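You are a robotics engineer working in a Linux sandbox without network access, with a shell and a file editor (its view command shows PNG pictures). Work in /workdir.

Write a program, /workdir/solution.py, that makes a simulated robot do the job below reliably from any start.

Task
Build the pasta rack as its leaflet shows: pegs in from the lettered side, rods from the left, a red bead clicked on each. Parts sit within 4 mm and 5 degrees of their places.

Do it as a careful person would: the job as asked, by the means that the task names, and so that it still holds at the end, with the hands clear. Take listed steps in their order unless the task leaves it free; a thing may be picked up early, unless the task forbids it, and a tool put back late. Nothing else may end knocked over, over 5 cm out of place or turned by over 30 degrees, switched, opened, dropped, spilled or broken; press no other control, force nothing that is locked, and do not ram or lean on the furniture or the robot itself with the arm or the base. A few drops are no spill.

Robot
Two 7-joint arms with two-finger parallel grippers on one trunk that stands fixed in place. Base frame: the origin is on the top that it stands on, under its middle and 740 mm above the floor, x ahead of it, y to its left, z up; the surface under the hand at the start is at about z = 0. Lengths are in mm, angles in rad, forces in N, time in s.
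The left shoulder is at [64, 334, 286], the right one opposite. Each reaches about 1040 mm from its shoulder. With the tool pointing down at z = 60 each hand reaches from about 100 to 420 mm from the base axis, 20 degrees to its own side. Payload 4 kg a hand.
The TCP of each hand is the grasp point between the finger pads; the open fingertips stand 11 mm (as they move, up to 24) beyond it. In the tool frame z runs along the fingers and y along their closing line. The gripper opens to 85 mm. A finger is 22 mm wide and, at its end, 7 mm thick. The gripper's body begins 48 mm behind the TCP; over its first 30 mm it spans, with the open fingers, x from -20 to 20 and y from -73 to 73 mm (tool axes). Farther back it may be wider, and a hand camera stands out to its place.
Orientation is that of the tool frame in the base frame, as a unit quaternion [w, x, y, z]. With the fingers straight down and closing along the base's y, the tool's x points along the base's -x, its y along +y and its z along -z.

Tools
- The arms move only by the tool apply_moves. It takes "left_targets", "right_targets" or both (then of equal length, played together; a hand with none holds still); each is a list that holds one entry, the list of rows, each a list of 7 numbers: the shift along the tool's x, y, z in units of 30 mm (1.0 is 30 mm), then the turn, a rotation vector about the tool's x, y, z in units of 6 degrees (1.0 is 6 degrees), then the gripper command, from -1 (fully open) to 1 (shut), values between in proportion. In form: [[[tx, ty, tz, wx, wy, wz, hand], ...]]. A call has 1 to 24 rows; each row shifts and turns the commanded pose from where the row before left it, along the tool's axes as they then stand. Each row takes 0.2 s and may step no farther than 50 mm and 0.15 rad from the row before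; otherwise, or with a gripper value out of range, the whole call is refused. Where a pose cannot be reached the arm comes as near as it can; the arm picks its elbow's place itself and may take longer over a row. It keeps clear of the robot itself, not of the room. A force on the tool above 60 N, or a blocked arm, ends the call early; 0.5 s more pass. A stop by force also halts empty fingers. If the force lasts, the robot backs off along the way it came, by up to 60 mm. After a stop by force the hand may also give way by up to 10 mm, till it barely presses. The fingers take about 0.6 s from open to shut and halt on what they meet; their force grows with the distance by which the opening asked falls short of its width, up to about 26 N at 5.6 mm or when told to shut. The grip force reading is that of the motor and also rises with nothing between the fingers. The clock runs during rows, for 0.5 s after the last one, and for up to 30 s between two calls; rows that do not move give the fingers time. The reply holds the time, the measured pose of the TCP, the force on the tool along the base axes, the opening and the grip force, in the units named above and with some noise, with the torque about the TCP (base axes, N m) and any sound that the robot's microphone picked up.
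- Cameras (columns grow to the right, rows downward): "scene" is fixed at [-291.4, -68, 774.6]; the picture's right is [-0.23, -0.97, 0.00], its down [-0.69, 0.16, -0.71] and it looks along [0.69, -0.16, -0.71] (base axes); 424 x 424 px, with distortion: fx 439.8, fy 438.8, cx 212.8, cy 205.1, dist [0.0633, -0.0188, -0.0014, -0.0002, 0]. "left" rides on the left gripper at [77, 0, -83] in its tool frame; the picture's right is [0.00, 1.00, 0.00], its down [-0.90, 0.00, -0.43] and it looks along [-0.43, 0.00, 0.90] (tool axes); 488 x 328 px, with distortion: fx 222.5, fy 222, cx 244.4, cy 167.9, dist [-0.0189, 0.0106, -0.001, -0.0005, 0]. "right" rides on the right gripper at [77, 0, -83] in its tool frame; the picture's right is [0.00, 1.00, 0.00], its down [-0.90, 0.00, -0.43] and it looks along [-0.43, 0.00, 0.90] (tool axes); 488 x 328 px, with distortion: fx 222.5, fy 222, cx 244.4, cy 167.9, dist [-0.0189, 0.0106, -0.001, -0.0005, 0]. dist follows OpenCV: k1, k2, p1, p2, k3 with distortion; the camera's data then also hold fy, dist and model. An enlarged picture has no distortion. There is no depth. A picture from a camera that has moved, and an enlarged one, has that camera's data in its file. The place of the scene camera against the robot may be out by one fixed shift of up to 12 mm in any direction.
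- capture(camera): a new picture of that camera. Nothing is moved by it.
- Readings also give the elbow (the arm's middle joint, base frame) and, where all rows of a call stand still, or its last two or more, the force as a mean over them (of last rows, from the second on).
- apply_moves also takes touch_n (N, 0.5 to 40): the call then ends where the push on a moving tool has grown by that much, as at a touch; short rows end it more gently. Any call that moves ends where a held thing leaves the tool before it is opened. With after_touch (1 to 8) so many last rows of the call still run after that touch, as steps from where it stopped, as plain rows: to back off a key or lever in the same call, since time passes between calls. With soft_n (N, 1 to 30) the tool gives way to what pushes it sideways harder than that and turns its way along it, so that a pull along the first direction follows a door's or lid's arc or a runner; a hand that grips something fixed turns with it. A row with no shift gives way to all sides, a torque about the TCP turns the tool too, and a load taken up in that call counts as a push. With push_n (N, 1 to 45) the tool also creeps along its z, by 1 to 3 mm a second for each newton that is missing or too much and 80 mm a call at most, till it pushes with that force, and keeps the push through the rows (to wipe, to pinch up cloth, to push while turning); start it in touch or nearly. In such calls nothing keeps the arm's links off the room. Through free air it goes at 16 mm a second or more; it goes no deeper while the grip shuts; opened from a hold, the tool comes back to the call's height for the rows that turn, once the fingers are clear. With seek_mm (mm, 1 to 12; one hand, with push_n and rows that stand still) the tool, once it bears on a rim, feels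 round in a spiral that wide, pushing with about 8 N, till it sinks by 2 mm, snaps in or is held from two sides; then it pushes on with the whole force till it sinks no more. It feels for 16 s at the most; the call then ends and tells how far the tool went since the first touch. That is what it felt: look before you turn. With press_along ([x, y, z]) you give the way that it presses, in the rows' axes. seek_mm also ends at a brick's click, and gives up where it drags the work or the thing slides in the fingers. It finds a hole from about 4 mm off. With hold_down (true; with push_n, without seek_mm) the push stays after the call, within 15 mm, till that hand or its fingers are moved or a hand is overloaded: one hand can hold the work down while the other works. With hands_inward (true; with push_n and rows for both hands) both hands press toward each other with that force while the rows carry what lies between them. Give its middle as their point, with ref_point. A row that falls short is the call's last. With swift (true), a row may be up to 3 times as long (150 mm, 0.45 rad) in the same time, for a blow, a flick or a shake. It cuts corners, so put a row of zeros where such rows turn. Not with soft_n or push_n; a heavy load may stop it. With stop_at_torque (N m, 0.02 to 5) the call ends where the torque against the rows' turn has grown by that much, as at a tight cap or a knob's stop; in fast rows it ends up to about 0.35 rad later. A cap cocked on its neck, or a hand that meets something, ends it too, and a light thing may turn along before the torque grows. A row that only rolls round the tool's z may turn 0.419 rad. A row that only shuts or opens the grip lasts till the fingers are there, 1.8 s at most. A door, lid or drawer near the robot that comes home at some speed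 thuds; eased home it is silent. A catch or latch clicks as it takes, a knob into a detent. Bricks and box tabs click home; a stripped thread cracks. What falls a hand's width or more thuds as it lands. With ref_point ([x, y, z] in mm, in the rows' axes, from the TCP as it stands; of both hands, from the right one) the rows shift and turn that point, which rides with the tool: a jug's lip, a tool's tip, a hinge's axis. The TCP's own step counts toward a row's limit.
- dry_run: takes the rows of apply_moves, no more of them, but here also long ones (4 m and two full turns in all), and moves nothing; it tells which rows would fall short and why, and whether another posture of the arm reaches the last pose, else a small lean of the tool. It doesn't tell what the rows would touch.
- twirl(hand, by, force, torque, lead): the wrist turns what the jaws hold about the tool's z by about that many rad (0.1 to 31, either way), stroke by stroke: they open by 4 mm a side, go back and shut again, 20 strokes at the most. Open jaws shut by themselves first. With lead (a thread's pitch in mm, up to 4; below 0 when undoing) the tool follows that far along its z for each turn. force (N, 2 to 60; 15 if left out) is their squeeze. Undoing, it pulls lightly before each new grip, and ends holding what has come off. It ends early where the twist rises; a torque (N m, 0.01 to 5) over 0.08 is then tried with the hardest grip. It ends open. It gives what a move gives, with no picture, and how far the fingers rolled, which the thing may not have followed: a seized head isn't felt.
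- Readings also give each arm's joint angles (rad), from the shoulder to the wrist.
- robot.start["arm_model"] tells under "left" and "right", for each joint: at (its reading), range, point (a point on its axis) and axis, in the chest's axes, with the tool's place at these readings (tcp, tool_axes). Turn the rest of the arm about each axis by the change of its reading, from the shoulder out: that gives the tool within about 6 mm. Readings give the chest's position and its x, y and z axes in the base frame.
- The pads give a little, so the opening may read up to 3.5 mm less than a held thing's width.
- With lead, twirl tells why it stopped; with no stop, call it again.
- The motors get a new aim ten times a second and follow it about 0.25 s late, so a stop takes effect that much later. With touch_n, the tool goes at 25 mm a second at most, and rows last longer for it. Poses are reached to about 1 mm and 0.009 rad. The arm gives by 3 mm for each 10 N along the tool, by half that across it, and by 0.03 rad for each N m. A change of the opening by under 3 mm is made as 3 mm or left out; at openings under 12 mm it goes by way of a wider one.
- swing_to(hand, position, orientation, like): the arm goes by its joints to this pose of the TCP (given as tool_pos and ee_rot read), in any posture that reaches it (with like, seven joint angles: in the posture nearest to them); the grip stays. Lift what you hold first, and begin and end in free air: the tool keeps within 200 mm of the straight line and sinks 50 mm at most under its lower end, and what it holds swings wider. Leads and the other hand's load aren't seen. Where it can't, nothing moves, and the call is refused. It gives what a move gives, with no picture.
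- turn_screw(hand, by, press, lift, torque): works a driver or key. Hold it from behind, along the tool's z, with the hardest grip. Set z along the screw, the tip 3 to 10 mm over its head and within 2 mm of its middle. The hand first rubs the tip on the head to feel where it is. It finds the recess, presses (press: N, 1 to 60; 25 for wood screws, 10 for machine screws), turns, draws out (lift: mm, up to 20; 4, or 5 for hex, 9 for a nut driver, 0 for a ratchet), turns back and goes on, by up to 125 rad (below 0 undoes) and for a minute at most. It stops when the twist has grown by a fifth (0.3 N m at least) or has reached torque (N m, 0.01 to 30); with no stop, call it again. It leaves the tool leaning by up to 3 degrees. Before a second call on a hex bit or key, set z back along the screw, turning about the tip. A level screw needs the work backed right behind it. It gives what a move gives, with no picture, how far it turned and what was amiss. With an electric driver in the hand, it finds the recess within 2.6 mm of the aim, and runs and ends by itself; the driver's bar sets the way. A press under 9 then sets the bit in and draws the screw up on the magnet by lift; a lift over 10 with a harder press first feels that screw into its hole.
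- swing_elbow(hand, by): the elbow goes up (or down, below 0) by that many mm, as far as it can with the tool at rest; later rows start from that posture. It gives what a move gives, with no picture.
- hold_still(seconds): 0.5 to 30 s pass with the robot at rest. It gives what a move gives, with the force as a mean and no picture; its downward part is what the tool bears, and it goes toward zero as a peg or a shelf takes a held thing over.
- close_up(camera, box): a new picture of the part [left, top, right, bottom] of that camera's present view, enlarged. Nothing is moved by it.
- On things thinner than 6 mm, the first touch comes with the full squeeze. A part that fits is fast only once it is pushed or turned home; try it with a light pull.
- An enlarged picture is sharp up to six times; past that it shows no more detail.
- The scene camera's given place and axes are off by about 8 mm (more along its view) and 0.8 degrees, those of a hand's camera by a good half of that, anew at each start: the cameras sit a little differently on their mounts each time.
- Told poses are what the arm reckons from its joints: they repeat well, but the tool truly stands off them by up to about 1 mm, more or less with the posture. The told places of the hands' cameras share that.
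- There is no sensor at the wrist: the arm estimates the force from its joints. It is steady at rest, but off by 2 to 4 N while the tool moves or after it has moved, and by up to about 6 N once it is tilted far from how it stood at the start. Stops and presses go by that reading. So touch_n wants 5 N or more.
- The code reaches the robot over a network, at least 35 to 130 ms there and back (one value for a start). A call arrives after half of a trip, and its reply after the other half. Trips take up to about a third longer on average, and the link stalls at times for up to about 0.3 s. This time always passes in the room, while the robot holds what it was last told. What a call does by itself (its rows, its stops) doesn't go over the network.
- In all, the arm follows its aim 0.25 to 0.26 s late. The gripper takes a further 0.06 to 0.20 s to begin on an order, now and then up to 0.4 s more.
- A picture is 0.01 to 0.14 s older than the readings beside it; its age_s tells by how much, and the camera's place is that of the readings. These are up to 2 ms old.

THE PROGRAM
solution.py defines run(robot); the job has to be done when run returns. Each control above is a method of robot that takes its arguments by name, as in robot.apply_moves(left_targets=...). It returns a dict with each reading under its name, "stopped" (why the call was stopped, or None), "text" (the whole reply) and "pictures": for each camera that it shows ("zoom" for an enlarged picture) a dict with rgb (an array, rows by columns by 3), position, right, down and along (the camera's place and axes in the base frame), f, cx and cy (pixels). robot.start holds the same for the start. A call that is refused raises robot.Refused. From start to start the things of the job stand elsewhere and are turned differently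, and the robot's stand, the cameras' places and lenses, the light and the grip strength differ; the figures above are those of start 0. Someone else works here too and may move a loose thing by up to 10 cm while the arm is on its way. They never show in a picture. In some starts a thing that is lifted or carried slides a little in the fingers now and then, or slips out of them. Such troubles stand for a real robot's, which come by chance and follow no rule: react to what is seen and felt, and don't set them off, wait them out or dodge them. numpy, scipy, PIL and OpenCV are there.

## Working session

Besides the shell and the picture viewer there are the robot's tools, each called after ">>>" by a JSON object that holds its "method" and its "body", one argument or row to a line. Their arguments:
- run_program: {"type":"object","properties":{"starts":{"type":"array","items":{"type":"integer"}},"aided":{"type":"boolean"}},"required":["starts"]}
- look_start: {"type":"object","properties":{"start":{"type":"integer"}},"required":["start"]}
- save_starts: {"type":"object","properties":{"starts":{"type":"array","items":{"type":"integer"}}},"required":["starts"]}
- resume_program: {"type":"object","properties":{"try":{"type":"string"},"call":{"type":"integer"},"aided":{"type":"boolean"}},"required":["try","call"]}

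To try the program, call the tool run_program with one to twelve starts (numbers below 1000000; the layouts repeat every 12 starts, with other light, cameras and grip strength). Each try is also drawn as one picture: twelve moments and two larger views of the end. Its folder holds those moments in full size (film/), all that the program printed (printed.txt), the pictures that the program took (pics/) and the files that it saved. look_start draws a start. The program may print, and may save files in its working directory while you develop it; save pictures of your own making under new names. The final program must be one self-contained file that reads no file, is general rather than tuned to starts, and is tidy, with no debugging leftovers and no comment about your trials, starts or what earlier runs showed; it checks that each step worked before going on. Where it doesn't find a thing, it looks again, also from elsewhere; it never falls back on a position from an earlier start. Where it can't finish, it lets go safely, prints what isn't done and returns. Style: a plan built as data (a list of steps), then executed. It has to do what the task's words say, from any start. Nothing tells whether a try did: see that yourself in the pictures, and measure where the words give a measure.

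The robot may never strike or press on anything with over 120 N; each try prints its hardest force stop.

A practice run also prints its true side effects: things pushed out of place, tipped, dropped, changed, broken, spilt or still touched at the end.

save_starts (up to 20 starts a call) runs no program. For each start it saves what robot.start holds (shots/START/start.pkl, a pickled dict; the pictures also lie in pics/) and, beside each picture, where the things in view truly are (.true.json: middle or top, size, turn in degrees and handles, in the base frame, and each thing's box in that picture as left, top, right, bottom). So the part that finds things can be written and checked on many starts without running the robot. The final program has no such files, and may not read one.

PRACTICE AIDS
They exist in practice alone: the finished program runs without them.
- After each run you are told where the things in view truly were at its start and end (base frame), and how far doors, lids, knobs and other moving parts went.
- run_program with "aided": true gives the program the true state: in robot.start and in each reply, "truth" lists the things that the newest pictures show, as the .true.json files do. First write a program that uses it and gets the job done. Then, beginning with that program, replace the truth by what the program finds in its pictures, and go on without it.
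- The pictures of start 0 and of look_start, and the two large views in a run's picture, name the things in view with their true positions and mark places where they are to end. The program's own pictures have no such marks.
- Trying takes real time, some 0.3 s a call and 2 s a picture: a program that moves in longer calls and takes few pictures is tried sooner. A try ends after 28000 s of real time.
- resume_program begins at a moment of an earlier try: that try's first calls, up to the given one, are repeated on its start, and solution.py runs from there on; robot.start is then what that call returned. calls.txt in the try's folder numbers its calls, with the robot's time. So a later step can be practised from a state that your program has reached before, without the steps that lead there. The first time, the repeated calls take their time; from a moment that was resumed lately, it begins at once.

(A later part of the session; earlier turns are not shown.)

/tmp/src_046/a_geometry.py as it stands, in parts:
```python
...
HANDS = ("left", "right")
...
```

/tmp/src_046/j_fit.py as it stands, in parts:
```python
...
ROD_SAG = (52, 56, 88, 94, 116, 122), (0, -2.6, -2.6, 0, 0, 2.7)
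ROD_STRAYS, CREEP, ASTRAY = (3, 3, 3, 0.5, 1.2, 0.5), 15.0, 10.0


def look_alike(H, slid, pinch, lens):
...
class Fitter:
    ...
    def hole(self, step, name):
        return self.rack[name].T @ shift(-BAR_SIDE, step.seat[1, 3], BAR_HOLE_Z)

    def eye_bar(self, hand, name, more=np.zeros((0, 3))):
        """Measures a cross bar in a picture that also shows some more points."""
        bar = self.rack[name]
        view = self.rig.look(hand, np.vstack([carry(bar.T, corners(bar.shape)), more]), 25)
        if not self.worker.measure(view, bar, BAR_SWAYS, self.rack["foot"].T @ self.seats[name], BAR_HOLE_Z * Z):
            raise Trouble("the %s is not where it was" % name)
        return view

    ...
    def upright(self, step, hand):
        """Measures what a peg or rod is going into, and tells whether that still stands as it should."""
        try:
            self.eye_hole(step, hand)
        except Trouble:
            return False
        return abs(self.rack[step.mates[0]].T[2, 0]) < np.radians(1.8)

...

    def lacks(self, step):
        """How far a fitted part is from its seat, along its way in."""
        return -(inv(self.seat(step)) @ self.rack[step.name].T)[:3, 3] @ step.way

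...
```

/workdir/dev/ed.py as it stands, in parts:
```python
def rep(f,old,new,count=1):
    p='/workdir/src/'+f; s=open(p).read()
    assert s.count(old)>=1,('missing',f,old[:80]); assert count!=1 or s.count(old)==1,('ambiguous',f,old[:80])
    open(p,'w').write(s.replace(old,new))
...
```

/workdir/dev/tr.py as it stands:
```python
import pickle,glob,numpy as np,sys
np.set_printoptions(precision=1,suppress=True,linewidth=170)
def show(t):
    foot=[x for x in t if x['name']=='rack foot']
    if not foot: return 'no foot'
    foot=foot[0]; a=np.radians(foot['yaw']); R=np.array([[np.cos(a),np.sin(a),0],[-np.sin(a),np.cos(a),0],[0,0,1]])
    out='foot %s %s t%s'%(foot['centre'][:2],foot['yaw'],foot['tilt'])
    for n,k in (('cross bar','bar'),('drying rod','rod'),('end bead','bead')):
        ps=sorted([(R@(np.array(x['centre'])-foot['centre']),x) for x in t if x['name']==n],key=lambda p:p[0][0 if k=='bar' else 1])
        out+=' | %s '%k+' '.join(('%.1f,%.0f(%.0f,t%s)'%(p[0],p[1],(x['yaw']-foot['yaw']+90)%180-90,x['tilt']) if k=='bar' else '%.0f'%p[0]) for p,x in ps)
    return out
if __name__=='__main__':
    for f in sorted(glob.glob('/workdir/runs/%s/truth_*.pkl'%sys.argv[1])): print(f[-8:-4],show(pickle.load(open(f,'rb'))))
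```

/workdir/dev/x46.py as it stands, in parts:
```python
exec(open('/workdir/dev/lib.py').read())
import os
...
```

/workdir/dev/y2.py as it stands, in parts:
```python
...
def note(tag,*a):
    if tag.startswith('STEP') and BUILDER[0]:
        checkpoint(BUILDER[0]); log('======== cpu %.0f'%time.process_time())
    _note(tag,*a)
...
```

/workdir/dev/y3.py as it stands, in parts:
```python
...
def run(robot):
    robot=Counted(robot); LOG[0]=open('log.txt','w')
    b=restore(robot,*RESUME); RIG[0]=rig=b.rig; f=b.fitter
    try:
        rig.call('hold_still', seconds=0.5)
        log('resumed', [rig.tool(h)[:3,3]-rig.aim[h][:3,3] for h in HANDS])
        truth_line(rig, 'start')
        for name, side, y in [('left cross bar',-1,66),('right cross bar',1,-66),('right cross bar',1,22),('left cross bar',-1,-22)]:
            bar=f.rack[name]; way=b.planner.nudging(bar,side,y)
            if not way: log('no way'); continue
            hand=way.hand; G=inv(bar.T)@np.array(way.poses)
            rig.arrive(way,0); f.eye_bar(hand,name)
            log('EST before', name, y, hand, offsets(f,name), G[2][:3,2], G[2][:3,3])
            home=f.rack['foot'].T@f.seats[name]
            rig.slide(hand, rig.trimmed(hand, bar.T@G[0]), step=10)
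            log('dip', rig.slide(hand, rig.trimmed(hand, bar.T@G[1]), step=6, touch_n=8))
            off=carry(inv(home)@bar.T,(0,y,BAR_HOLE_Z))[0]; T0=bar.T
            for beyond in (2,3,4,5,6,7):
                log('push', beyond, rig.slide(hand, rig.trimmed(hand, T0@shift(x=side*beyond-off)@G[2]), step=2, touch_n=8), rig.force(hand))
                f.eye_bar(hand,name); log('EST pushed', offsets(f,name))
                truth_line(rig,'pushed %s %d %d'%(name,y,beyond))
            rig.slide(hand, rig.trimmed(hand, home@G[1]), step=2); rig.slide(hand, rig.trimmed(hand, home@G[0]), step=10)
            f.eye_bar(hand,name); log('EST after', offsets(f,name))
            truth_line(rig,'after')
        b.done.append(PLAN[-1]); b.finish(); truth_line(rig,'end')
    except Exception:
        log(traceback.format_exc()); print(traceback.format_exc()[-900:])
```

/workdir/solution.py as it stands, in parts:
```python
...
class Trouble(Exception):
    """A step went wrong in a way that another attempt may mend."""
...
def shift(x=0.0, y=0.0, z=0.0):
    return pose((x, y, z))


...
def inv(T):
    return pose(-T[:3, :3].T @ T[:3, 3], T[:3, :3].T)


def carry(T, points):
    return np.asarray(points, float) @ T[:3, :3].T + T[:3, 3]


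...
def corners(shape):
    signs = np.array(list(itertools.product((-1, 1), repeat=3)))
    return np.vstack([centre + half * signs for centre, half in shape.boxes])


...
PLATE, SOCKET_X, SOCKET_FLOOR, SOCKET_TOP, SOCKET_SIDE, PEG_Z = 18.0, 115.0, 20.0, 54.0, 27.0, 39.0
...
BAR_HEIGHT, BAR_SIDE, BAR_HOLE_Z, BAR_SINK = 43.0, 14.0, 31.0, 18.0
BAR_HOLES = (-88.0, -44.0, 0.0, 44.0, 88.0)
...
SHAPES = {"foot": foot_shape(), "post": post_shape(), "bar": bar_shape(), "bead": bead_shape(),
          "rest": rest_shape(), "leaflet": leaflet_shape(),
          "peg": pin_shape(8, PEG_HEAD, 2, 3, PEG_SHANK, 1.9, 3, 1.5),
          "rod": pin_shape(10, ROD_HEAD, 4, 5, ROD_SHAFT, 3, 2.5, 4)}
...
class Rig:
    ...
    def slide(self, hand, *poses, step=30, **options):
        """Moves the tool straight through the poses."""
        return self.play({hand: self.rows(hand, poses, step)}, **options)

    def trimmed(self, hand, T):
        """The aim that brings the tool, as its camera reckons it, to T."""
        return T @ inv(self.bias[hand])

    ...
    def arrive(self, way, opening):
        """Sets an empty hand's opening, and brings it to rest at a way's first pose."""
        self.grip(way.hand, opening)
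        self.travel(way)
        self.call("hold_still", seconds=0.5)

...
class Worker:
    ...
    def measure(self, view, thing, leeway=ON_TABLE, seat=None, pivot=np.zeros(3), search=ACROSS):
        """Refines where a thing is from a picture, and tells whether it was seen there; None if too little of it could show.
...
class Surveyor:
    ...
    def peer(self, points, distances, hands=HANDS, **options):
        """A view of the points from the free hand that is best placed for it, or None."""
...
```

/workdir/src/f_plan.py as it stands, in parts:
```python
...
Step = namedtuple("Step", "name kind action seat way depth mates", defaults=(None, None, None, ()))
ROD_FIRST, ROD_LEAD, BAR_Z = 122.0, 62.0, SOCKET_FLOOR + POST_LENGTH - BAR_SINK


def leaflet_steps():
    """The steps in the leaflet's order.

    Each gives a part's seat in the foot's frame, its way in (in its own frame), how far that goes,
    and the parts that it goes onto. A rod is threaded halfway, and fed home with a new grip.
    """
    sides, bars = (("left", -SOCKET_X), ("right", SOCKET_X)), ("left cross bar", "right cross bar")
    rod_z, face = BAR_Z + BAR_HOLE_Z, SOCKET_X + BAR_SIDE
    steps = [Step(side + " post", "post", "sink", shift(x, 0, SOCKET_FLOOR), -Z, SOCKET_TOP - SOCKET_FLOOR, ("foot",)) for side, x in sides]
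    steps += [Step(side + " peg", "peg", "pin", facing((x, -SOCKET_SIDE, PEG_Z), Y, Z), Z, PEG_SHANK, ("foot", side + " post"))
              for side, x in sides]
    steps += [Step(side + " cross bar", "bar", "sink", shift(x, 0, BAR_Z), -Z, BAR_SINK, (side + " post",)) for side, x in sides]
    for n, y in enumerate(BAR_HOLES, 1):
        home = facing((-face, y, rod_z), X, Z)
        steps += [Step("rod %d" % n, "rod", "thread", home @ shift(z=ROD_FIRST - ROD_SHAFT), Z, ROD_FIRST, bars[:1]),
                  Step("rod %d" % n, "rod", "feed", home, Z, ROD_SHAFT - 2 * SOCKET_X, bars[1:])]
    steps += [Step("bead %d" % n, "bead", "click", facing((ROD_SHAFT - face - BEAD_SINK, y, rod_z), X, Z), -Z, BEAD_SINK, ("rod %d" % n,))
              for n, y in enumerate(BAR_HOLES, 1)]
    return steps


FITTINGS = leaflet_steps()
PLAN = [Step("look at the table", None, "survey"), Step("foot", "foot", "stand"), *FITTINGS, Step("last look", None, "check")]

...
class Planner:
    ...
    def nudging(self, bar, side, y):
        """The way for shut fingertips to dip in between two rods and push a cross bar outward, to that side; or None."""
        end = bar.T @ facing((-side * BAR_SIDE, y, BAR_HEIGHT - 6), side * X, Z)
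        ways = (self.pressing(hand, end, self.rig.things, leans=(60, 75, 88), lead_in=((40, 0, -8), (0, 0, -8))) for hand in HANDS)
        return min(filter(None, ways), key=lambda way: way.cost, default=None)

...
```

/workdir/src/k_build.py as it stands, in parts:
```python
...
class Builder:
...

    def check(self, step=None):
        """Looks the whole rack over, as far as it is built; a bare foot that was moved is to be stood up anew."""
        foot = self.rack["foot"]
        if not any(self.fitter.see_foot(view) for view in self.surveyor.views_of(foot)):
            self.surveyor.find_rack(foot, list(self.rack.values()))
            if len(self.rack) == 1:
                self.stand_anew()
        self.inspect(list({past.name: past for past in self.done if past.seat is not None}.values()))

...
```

```bash
cd /workdir; cat src/i_survey.py
```

```text
# ------------------------------------------------------------------ surveying the table

STOCK = ({"leaflet": 1}, {"foot": 1}, {"rod": 5}, {"rest": 1}, {"bar": 2, "post": 2}, {"bead": 5}, {"peg": 2})
SURE, LIKELY, BACK = 1.25, 0.85, 480.0


def slab(height):
    """Stands for whatever may be on the table, as long as that isn't known."""
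    return Thing("slab", pose(), Shape().bulk((1190, 0, height / 2), (2000, 4000, height)))


def unlike(views):
    """A rating of camera poses that is the worse the more they are turned like those of the views."""
    return lambda axes, along: sum(5 * np.exp((axes * view.camera[:3, :3]).sum((1, 2)) - 3) for view in views) + 0 * along[:, 0]


class Surveyor:
    """Looks round, finds the things on the table and learns how the cameras sit."""

    def __init__(self, rig):
        self.rig, self.sights, self.foot_places = rig, [], []

    @property
    def known(self):
        return [thing for thing in self.rig.things if thing.kind in SHAPES]

    def missing(self, kinds):
        counts = {kind: count - sum(thing.kind == kind for thing in self.rig.things) for kind, count in kinds.items()}
        return {kind: count for kind, count in counts.items() if count > 0}

    def bound(self, views, doubt):
        """Takes all sides of the table but the robot's own for walls, which can't be where the arms are."""
        rig, sides = self.rig, table_sides(views)
        balls = np.vstack([rig.body(hand) for hand in HANDS] + [arm.column for arm in rig.arms.values()])
        rig.edges = sides
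        rig.walls = [(normal, max(offset - doubt, (balls[:, :3] @ normal + balls[:, 3]).max() + 14)) for normal, offset in sides[1:]]
        rig.walls.append((-X, BACK))

    def peer(self, points, distances, hands=HANDS, **options):
        """A view of the points from the free hand that is best placed for it, or None."""
        rig = self.rig
        for hand in sorted(hands, key=lambda hand: np.linalg.norm(points.mean(0) - rig.arms[hand].shoulder - 200 * X)):
            try:
                if hand not in rig.busy and rig.watch(hand, points, distances, **options):
                    return rig.look(hand, points if len(points) > 1 else None, 40)
            except Trouble as trouble:
                note("peer %s" % trouble, rig, hand)
        return None

    def look_round(self, views, wanted=True, rough=()):
        """Adds views from above till the wanted plots on the table have each shown in two of them."""
        rig, tried, tall = self.rig, np.zeros(PLOTS.shape[:2], bool), screening(self.known)
        near = np.min([np.linalg.norm(PLOTS - arm.shoulder[:2], axis=-1) for arm in rig.arms.values()], 0)
        wanted = wanted & (near > 70) & (near < 900) & (np.linalg.norm(PLOTS + (20, 0), axis=-1) > 85)
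        for thing in self.known:
            wanted &= ~section(thing, 10, PLOTS)
        cover = sum(np.minimum(regard(view, 10, tall)[1], 0.5) for view in views)
        for _ in range(16):
            table = np.all([PLOTS @ normal[:2] < offset - 20 for normal, offset in rig.edges], 0)
            lack = np.clip(0.85 - cover, 0, 1) * (wanted & table & ~tried)
            lack = cv2.GaussianBlur(lack * (1 + 0.2 * rig.random.random(lack.shape)), (0, 0), 7) * (lack > 0)
            if lack.max() < 0.1:
                break
            spot = PLOTS[np.unravel_index(lack.argmax(), lack.shape)]
            tried |= np.linalg.norm(PLOTS - spot, axis=-1) < 110
            view = self.peer(np.array([(*spot, 10)]), (470, 560), slopes=(89, 75, 62), dislike=lambda axes, along: 6 + 6 * along[:, 2])
            if view:
                views.append(view)
                cover = cover + np.minimum(regard(view, 10, tall)[1], 0.5)
                if rough:
                    self.bound(views + rough, 30)

    def pick_out(self, kinds, views):
        """The things of these kinds, so many of each, that fit the views best and lie clear of each other; with their marks."""
        found = [entry for kind, count in kinds.items() for entry in candidates(kind, count, views, self.known, self.rig.edges)]
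        chosen = {}
        for mark, thing, score, result in sorted(found, key=lambda entry: -entry[0]):
            wanted = sum(t.kind == thing.kind for t in chosen) < kinds[thing.kind]
            if wanted and mark > LIKELY and all(overlap(thing, t) < 6 for t in [*chosen, *self.known]):
                note("cand", thing, mark, score, (result, mark > SURE))
                chosen[thing] = mark
        return chosen

    def look_over(self, thing, views, dislike=lambda axes, along: 0, **options):
        """Adds a close view of a thing, from another side than in the close views so far."""
        earlier = unlike([view for view in views if view.subject is not None and np.linalg.norm(view.subject - thing.middle) < 30
                          and view.hand in options.get("hands", HANDS)])
        view = self.peer(carry(thing.T, corners(thing.shape)), (280, 350, 440), **options,
                         dislike=lambda axes, along: earlier(axes, along) + dislike(axes, along))
        if view:
            view.subject = thing.middle
            views.append(view)
        return view

    def orient(self, thing, views):
        """Settles which way round a thing lies, by its holes or letters, and notes whether the views leave any doubt.

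        A hole can be faint, so a blank end is proof only where the other end stands on the table.
        """
        poses, boxes = (thing.T, thing.T @ TELLS[thing.kind].flip), boxes_of(t for t in self.known if t is not thing)
        patches = [(carry(T, centre), T[:3, :3] @ unit(np.cross(a, b))) for T in poses for centre, a, b in TELLS[thing.kind].patches]
        level = 0.2 if thing.kind == "bead" and not can_roll(thing.kind, thing.T) else 0.07

        def dislike(axes, along):
            return np.min([6 + 6 * along @ normal + 6 * behind_boxes(centre, thing.middle - 300 * along, boxes, 3) for centre, normal in patches], 0)

        for looks_left in (3, 2, 1, 0):
            marks = [[mark for view in views for mark in darkness(view, thing, T, self.known)] for T in poses]
            note("orient " + thing.kind, [np.round(m, 2) for m in marks])
            lead = np.subtract(*(np.median(found) - level if found else 0 for found in marks))
            if abs(lead) > 0.12 or not looks_left:
                break
            view = self.look_over(thing, views, dislike, slopes=(35, 50, 70, 89))
            if view:
                loose = Loose(thing.T, ON_TABLE, pose(thing.middle))
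                if fit(sights_of(thing, loose, [view], self.known), [loose]).good:
                    poses = loose.T, loose.T @ TELLS[thing.kind].flip
        thing.T, thing.sure = poses[int(lead < 0)], abs(lead) > 0.12

    def study(self, thing):
        """Settles from close by how a thing lies; from afar, a standing and a lying bead look alike."""
        views, pivot = [], pose(thing.middle)
        if thing.kind == "bead" and all(self.look_over(thing, views, slopes=(50, 65, 80)) for _ in range(2)):
            fits = []
            for T in (on_table(*thing.middle[:2], yaw) @ centred("bead", lie.T) for lie in LIES["bead"] for yaw in range(0, lie.period, 30)):
                looses = [Loose(T, (8, 8, 0, 0, 0, 20), pivot) for _ in views]
                results = [fit(sights_of(thing, loose, [view], self.known), [loose]) for loose, view in zip(looses, views)]
                fits.append((np.mean([result[:2] for result in results]), looses[np.argmax([result.support for result in results])].T))
            support, T = max(fits, key=lambda entry: entry[0])
            note("study", (support, untwist(T)))
            thing.T = T if support > 0.55 else thing.T
        self.orient(thing, views)

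    def take_stock(self, views, groups=STOCK):
        """Adds what is missing to the known things, as far as the views and some closer ones show it; tells whether that was all."""
        for kinds in groups:
            for looks_left in (2, 1, 0):
                found = self.pick_out(self.missing(kinds), views)
                sure = [thing for thing, mark in found.items() if mark > (SURE if looks_left else SURE - 0.15)]
                self.rig.things += sure
                for thing in sure:
                    if thing.kind in TELLS:
                        self.orient(thing, views)
                if not looks_left or not [thing for thing in found if thing not in sure and self.look_over(thing, views, slopes=(60, 75, 89))]:
                    break
        return not any(self.missing(kinds) for kinds in groups)

    def views_of(self, thing):
        """Views of a thing, one after another: from where the hands are, and then from elsewhere."""
        rig, points, views = self.rig, carry(thing.T, corners(thing.shape)), []
        for hand in sorted(HANDS, key=lambda hand: np.linalg.norm(rig.eye(hand) - thing.middle)):
            shows = rig.would_see(hand, carry(inv(rig.tool(hand)), points), rig.opening(hand), rig.load[hand])
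            if shows.mean() > 0.45 and np.linalg.norm(rig.eye(hand) - thing.middle) < 480:
                yield rig.look(hand, points, 25)
        while len(views) < 3 and self.look_over(thing, views, slopes=(35, 50, 65, 80)):
            yield views[-1]

    def recount(self, place, loose):
        """Looks afresh, round a place and then ever wider, for what is missing and what of the loose things has moved."""
        views, before = [], list(self.rig.things)
        for radius in (170, 450, 3000):
            self.look_round(views, np.linalg.norm(PLOTS - place[:2], axis=-1) < radius)
            for thing in [thing for thing in loose if thing in self.rig.things]:
                at = Loose(thing.T, ON_TABLE, pose(thing.middle))
                sights = [sight for sight in sights_of(thing, at, best_views(views, thing, 3), self.known) if len(sight.outline()[0]) > 40]
                result = sights and fit(sights, [at])
                if sights and result.count >= 20 and not result.good:
                    note("gone " + thing.kind, (thing.middle, result))
                    self.rig.things.remove(thing)
            if self.take_stock(views):
                break
        for thing in self.rig.things:
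            thing.sure &= thing in before or thing.kind != "bead"

    def find_rack(self, foot, parts):
        """Looks afresh for the foot, which has been moved with the parts on it."""
        views = []
        self.look_round(views, np.linalg.norm(PLOTS - foot.middle[:2], axis=-1) < 260)
        found = candidates("foot", 1, views, [thing for thing in self.known if thing not in parts], self.rig.edges)
        mark, seen, *_ = max(found, key=lambda entry: entry[0], default=(0, None))
        if mark < LIKELY:
            raise Trouble("the foot is not to be found")
        note("cand", seen, mark, _[0], (_[1], True))
        change = min((seen.T, seen.T @ turn(Z, 180)), key=lambda T: apart(T, foot.T)[1]) @ inv(foot.T)
        for part in parts:
            part.T = change @ part.T

    def lock_on(self, foot, loose, view):
        """The foot's sight in a view, paired with its edges wherever near they show, however the camera sits; or None."""
        if len(sights_of(foot, loose, [view], self.known)[0].outline()[0]) < 100:
            return None
        pivot = pose(foot.middle, view.camera[:3, :3])
        own, result = best_fit(lambda own: sights_of(foot, own, [view], self.known),
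                               [(0, Loose(foot.T, (15, 15, 15, 1, 1, 1), pivot, (x, y, 0, 0, 0, 0))) for x, y in RING], 0.8)
        sight, = sights_of(foot, own, [view], self.known)
        sight.match(1.5)
        sight.place = lambda: view.of(loose.T)
        return sight if result.good else None

    def calibrate(self, foot, views, more):
        """Fits the cameras' mounts and the foot's place together, to the views and so many close ones from each hand."""
        rig, loose = self.rig, Loose(foot.T, (15, 15, 0.3, 0.1, 0.1, 4))
        self.foot_places.append(loose)
        looses, fresh = [*self.foot_places, *rig.mounts.values()], list(views)
        for hand in sorted(HANDS, key=lambda hand: np.linalg.norm(rig.arms[hand].shoulder - foot.middle)):
            for _ in range(more):
                fresh.append(self.look_over(foot, views, hands=(hand,)))
                self.sights += filter(None, (self.lock_on(foot, loose, view) for view in fresh if view))
                for reach in (40, 15, 5) * bool(self.sights):
                    adjust(self.sights, looses, reach)
                foot.T, fresh = loose.T, []
        if not all(sum(sight.view.hand == hand for sight in self.sights) > 1 for hand in HANDS):
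            raise Trouble("the foot does not show well enough in both hands' cameras")
        for reach in (8, 4, 2):
            result = adjust(self.sights, looses + [sight.view.slack for sight in self.sights], reach)
        foot.T = loose.T
        note("calibrated", foot, self.sights, rig.mounts, result)

    def survey(self):
        """The first look at the table, with all that is on it still unknown."""
        rig, self.sights, self.foot_places = self.rig, [], []
        first = [rig.view(picture, camera) for camera, picture in rig.robot.start["pictures"].items()]
        views, scene = [view for view in first if view.hand], [view for view in first if not view.hand]
        self.bound(first, 30)
        rig.play({hand: rig.rows(hand, [moved(rig.aim[hand], max(350 - rig.aim[hand][2, 3], 0) * Z)], 30, 4) for hand in HANDS})
        rig.things = [slab(275)]
        self.look_round(views, rough=scene)
        self.bound(views + scene, 5)
        for kinds in STOCK[:2]:
            rig.things += self.pick_out(kinds, views)
        if self.missing({**STOCK[0], **STOCK[1]}):
            raise Trouble("the foot or the leaflet is not to be seen")
        _, leaflet, foot = rig.things
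        rig.things = [slab(70), leaflet, foot]
        self.calibrate(foot, views, 4)
        self.orient(foot, views)
        rig.things.remove(leaflet)
        rig.things += self.pick_out(STOCK[0], views) or [leaflet]
        if not self.take_stock(views):
            self.look_round(views)
            self.take_stock(views)
        rig.things = self.known
```

```bash
cd /workdir; python - <<'EOF'
import sys; sys.path.insert(0,'/workdir/dev')
from ed import *
rep('f_plan.py','''Step("last look", None, "check")]''','''Step("last look", None, "true_up")]''')
rep('f_plan.py','''    sides, bars = (("left", -SOCKET_X), ("right", SOCKET_X)), ("left cross bar", "right cross bar")
''','''    sides = ("left", -SOCKET_X), ("right", SOCKET_X)
''')
rep('f_plan.py','ROD_FIRST, bars[:1]),','ROD_FIRST, BARS[:1]),')
rep('f_plan.py','2 * SOCKET_X, bars[1:])]','2 * SOCKET_X, BARS[1:])]')
rep('f_plan.py','''POST_LENGTH - BAR_SINK

''','''POST_LENGTH - BAR_SINK
BARS = "left cross bar", "right cross bar"

''')
rep('j_fit.py','''ROD_STRAYS, CREEP, ASTRAY = (3, 3, 3, 0.5, 1.2, 0.5), 15.0, 10.0
''','''ROD_STRAYS, CREEP, ASTRAY = (3, 3, 3, 0.5, 1.2, 0.5), 15.0, 10.0
BAR_FROM_ABOVE, POST_PLAY = (4, 3, 4, 0.7, 0.7, 1.2), 3.8
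''')
rep('j_fit.py','''    def lacks(self, step):''','''    def narrowing(self, view):
        """By how much the cross bars stand too near each other in a view, at the first and at the last rod."""
        ends = []
        for name in BARS:
            bar, seat = self.rack[name], self.rack["foot"].T @ self.seats[name]
            if not (view and self.worker.measure(view, bar, BAR_FROM_ABOVE, seat, BAR_HOLE_Z * Z)):
                raise Trouble("the %s does not show in its seat" % name)
            ends.append(carry(bar.T, [(0, y, BAR_HOLE_Z) for y in (BAR_HOLES[0], BAR_HOLES[-1])]))
        return 2 * SOCKET_X - np.linalg.norm(ends[1] - ends[0], axis=1)

    def spread(self, name, y):
        """Pushes a cross bar outward past the end of the posts' play, so that the rods slide and both posts fall back upright."""
        rig, bar, side = self.rig, self.rack[name], np.sign(self.seats[name][0, 3])
        way = self.planner.nudging(bar, side, y)
        if not way:
            return
        hand, (above, before, at) = way.hand, inv(bar.T) @ np.array(way.poses)
        rig.arrive(way, 0)
        self.eye_bar(hand, name)
        inward = -side * carry(inv(self.rack["foot"].T @ self.seats[name]) @ bar.T, (0, y, BAR_HOLE_Z))[0]
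        push = shift(x=side * (np.clip(inward, 0, POST_PLAY) + POST_PLAY + 1))
        above, before, beyond = (rig.trimmed(hand, bar.T @ G) for G in (above, before, push @ at))
        rig.slide(hand, above, step=10)
        if not rig.slide(hand, before, step=6, touch_n=8):
            rig.slide(hand, beyond, step=2, touch_n=8)
            note("spread %.1f" % inward, rig, hand)
            rig.slide(hand, before, step=2)
        rig.slide(hand, above, step=10)

    def lacks(self, step):''')
rep('k_build.py','''    def check(self, step=None):''','''    def true_up(self, step):
        """Looks the finished rack over, and spreads its cross bars if pressing the beads home has left the posts leaning inward."""
        for name in (*BARS, *BARS, None):
            self.check()
            marks = np.vstack([carry(self.rack[bar].T, corners(SHAPES["bar"])) for bar in BARS])
            first, last = self.fitter.narrowing(self.surveyor.peer(marks, (280, 340, 400), slopes=(75, 89)))
            note("narrowing", (first.round(1), last.round(1)))
            if max(first, last) < (1.3 if name else 3):
                return
            if name:
                self.fitter.spread(name, BAR_HOLES[3 if last > first else 1] / 2)
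        raise Trouble("the posts lean inward")

    def check(self):''')
s=open('dev/y3.py').read()
a=s.index("        for name, side, y in"); b=s.index("        b.done.append")
s=s[:a]+'''        b.true_up(None)
'''+s[b:]
open('dev/y3.py','w').write(s)
EOF
grep -n "BAR_HOLES" src/b_*.py | head -3; grep -n '"left cross bar"\|"right cross bar"\|" cross bar"' src/*.py | cut -c1-170
dev/build.sh dev/proto.py dev/notes.py dev/y2.py dev/y3.py; echo "RESUME=('/workdir/runs/046_start88',882)" >> solution.py
```

```text
src/b_shapes2.py:6:BAR_HOLES = (-88.0, -44.0, 0.0, 44.0, 88.0)
src/b_shapes2.py:30:    for y, side in itertools.product(BAR_HOLES, (-1, 1)):
src/f_plan.py:7:BARS = "left cross bar", "right cross bar"
src/f_plan.py:21:    steps += [Step(side + " cross bar", "bar", "sink", shift(x, 0, BAR_Z), -Z, BAR_SINK, (side + " post",)) for side, x in sides]
src/j_fit.py:44:            left, right = (self.hole(step, side + " cross bar")[:3, 3] for side in HANDS)
src/j_fit.py:313:        self.eye_bar(helper, "left cross bar")
src/j_fit.py:319:        self.eye_bar(helper, "left cross bar")
src/j_fit.py:345:                self.worker.measure_held(hand, self.eye_bar(hand, "right cross bar"))
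```

>>> {"method": "resume_program", "body": {
  "try": "046_start88",
  "call": 882,
  "aided": true
}}

```text
start 88: the program ran to its end; ended at 1431 s after 63 calls; force stops 0; side effects: none; picture: runs/049_start88/film.png
truly, at the start (base frame, mm): rack foot middle [282.0, 183.0, 27.0], turned 16.0 degrees; rack post middle [528.0, -208.0, 9.0], turned 101.0 degrees; cross bar middle [390.0, -105.0, 22.0], turned 1.0 degrees; locking peg middle [306.0, -298.0, 8.0], turned -86.0 degrees; rack post middle [443.0, -210.0, 9.0], turned 89.0 degrees; cross bar middle [310.0, -152.0, 22.0], turned -5.0 degrees; locking peg middle [260.0, -360.0, 8.0], turned -83.0 degrees; drying rod middle [169.0, 493.0, 19.0], turned 9.0 degrees; drying rod middle [214.0, 500.0, 19.0], turned 9.0 degrees; drying rod middle [260.0, 507.0, 19.0], turned 9.0 degrees; drying rod middle [305.0, 514.0, 19.0], turned 9.0 degrees; drying rod middle [351.0, 521.0, 19.0], turned 9.0 degrees; end bead middle [172.0, 1.0, 11.0], turned 11.0 degrees; end bead middle [237.0, -43.0, 11.0], turned -21.0 degrees; end bead middle [125.0, -43.0, 11.0], turned -134.0 degrees; end bead middle [171.0, -147.0, 11.0], turned -18.0 degrees
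truly, at the end (base frame, mm): rack foot middle [368.0, 173.0, 27.0], turned -82.0 degrees; rack post middle [352.0, 287.0, 135.0], turned 98.0 degrees; cross bar middle [385.0, 59.0, 254.0], turned 98.0 degrees; locking peg middle [372.0, 58.0, 39.0], turned -82.0 degrees; rack post middle [385.0, 59.0, 135.0], turned 98.0 degrees; cross bar middle [352.0, 287.0, 254.0], turned -82.0 degrees; locking peg middle [339.0, 285.0, 39.0], turned -82.0 degrees; drying rod middle [368.0, 176.0, 262.0], turned 8.0 degrees; drying rod middle [411.0, 182.0, 262.0], turned 8.0 degrees; drying rod middle [454.0, 189.0, 262.0], turned 8.0 degrees; drying rod middle [325.0, 170.0, 262.0], turned 8.0 degrees; drying rod middle [280.0, 164.0, 262.0], turned -172.0 degrees; end bead middle [345.0, 28.0, 262.0], turned 8.0 degrees; end bead middle [301.0, 22.0, 262.0], turned -172.0 degrees; end bead middle [388.0, 34.0, 262.0], turned -172.0 degrees; end bead middle [431.0, 41.0, 262.0], turned 8.0 degrees
The rack is built.
```

```bash
cd /workdir; r=$(ls -d runs/049*); grep -v -e seated -e creep -e TRUTH -e "measure bead" -e "measure peg" $r/log.txt | cut -c1-150 | head -40; python dev/tr.py $(basename $r)
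```

```text
resumed [array([-0.4 ,  0.04, -0.42]), array([-0.3 , -0.94, -0.73])]
#885 measure foot sup 0.88 0.78 n 226 [ 1.69 -0.05  0.    0.    0.   -0.64] 
#890 hidden ('bead', 13)
#907 measure bar sup 0.95 0.92 n 166 [ 1.57  0.74 -0.57 -0.    1.34 -0.92] 
#907 measure bar sup 0.96 0.89 n 278 [-0.31  0.62 -0.5   0.13 -0.15 -0.69] 
#907 narrowing (np.float64(1.5), np.float64(2.2))
#912 measure bar sup 0.95 0.89 n 259 [ 2.2   0.59  0.31  0.    0.56 -0.73] 
#915 spread 2.5 t=1397.4 pos [377.9 259.5 283. ] F [ 3.  -2.5 -1.6] open 0.0 31.9 | None | []
#918 measure foot sup 0.99 0.99 n 103 [ 1.07 -0.32  0.    0.    0.    0.04] 
#926 hidden ('peg', 0)
#942 measure bar sup 0.91 0.84 n 290 [-1.47 -0.45  0.51 -0.01  0.28  0.03] 
#942 measure bar sup 0.93 0.85 n 281 [-0.73 -0.76  0.01 -0.04 -0.06 -0.21] 
#942 narrowing (np.float64(-0.4), np.float64(-1.1))
0884 foot [368.0, 173.0] -82.0 t0 | bar -112.1,-0(-1,t1) 115.3,1(0,t0) | rod -2 -4 -3 1 1 | bead 141 139 139 144
0945 foot [368.0, 173.0] -82.0 t0 | bar -115.1,0(0,t0) 115.3,1(0,t0) | rod -3 -3 -3 -3 -4 | bead 140 140 140 139
```

```bash
cd /workdir; python - <<'EOF'
import sys; sys.path.insert(0,'/workdir/dev')
from ed import *
rep('k_build.py','(1.3 if name else 3)','(1 if name else 3)')
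rep('j_fit.py','''self.hole(step, side + " cross bar")[:3, 3] for side in HANDS)''','''self.hole(step, name)[:3, 3] for name in BARS)''')
EOF
dev/b.sh; rm -rf /tmp/src_050; cp -r src /tmp/src_050; df -h /workdir | tail -1
```

```text
/dev/vda        252G   20G   62G  25% /
```

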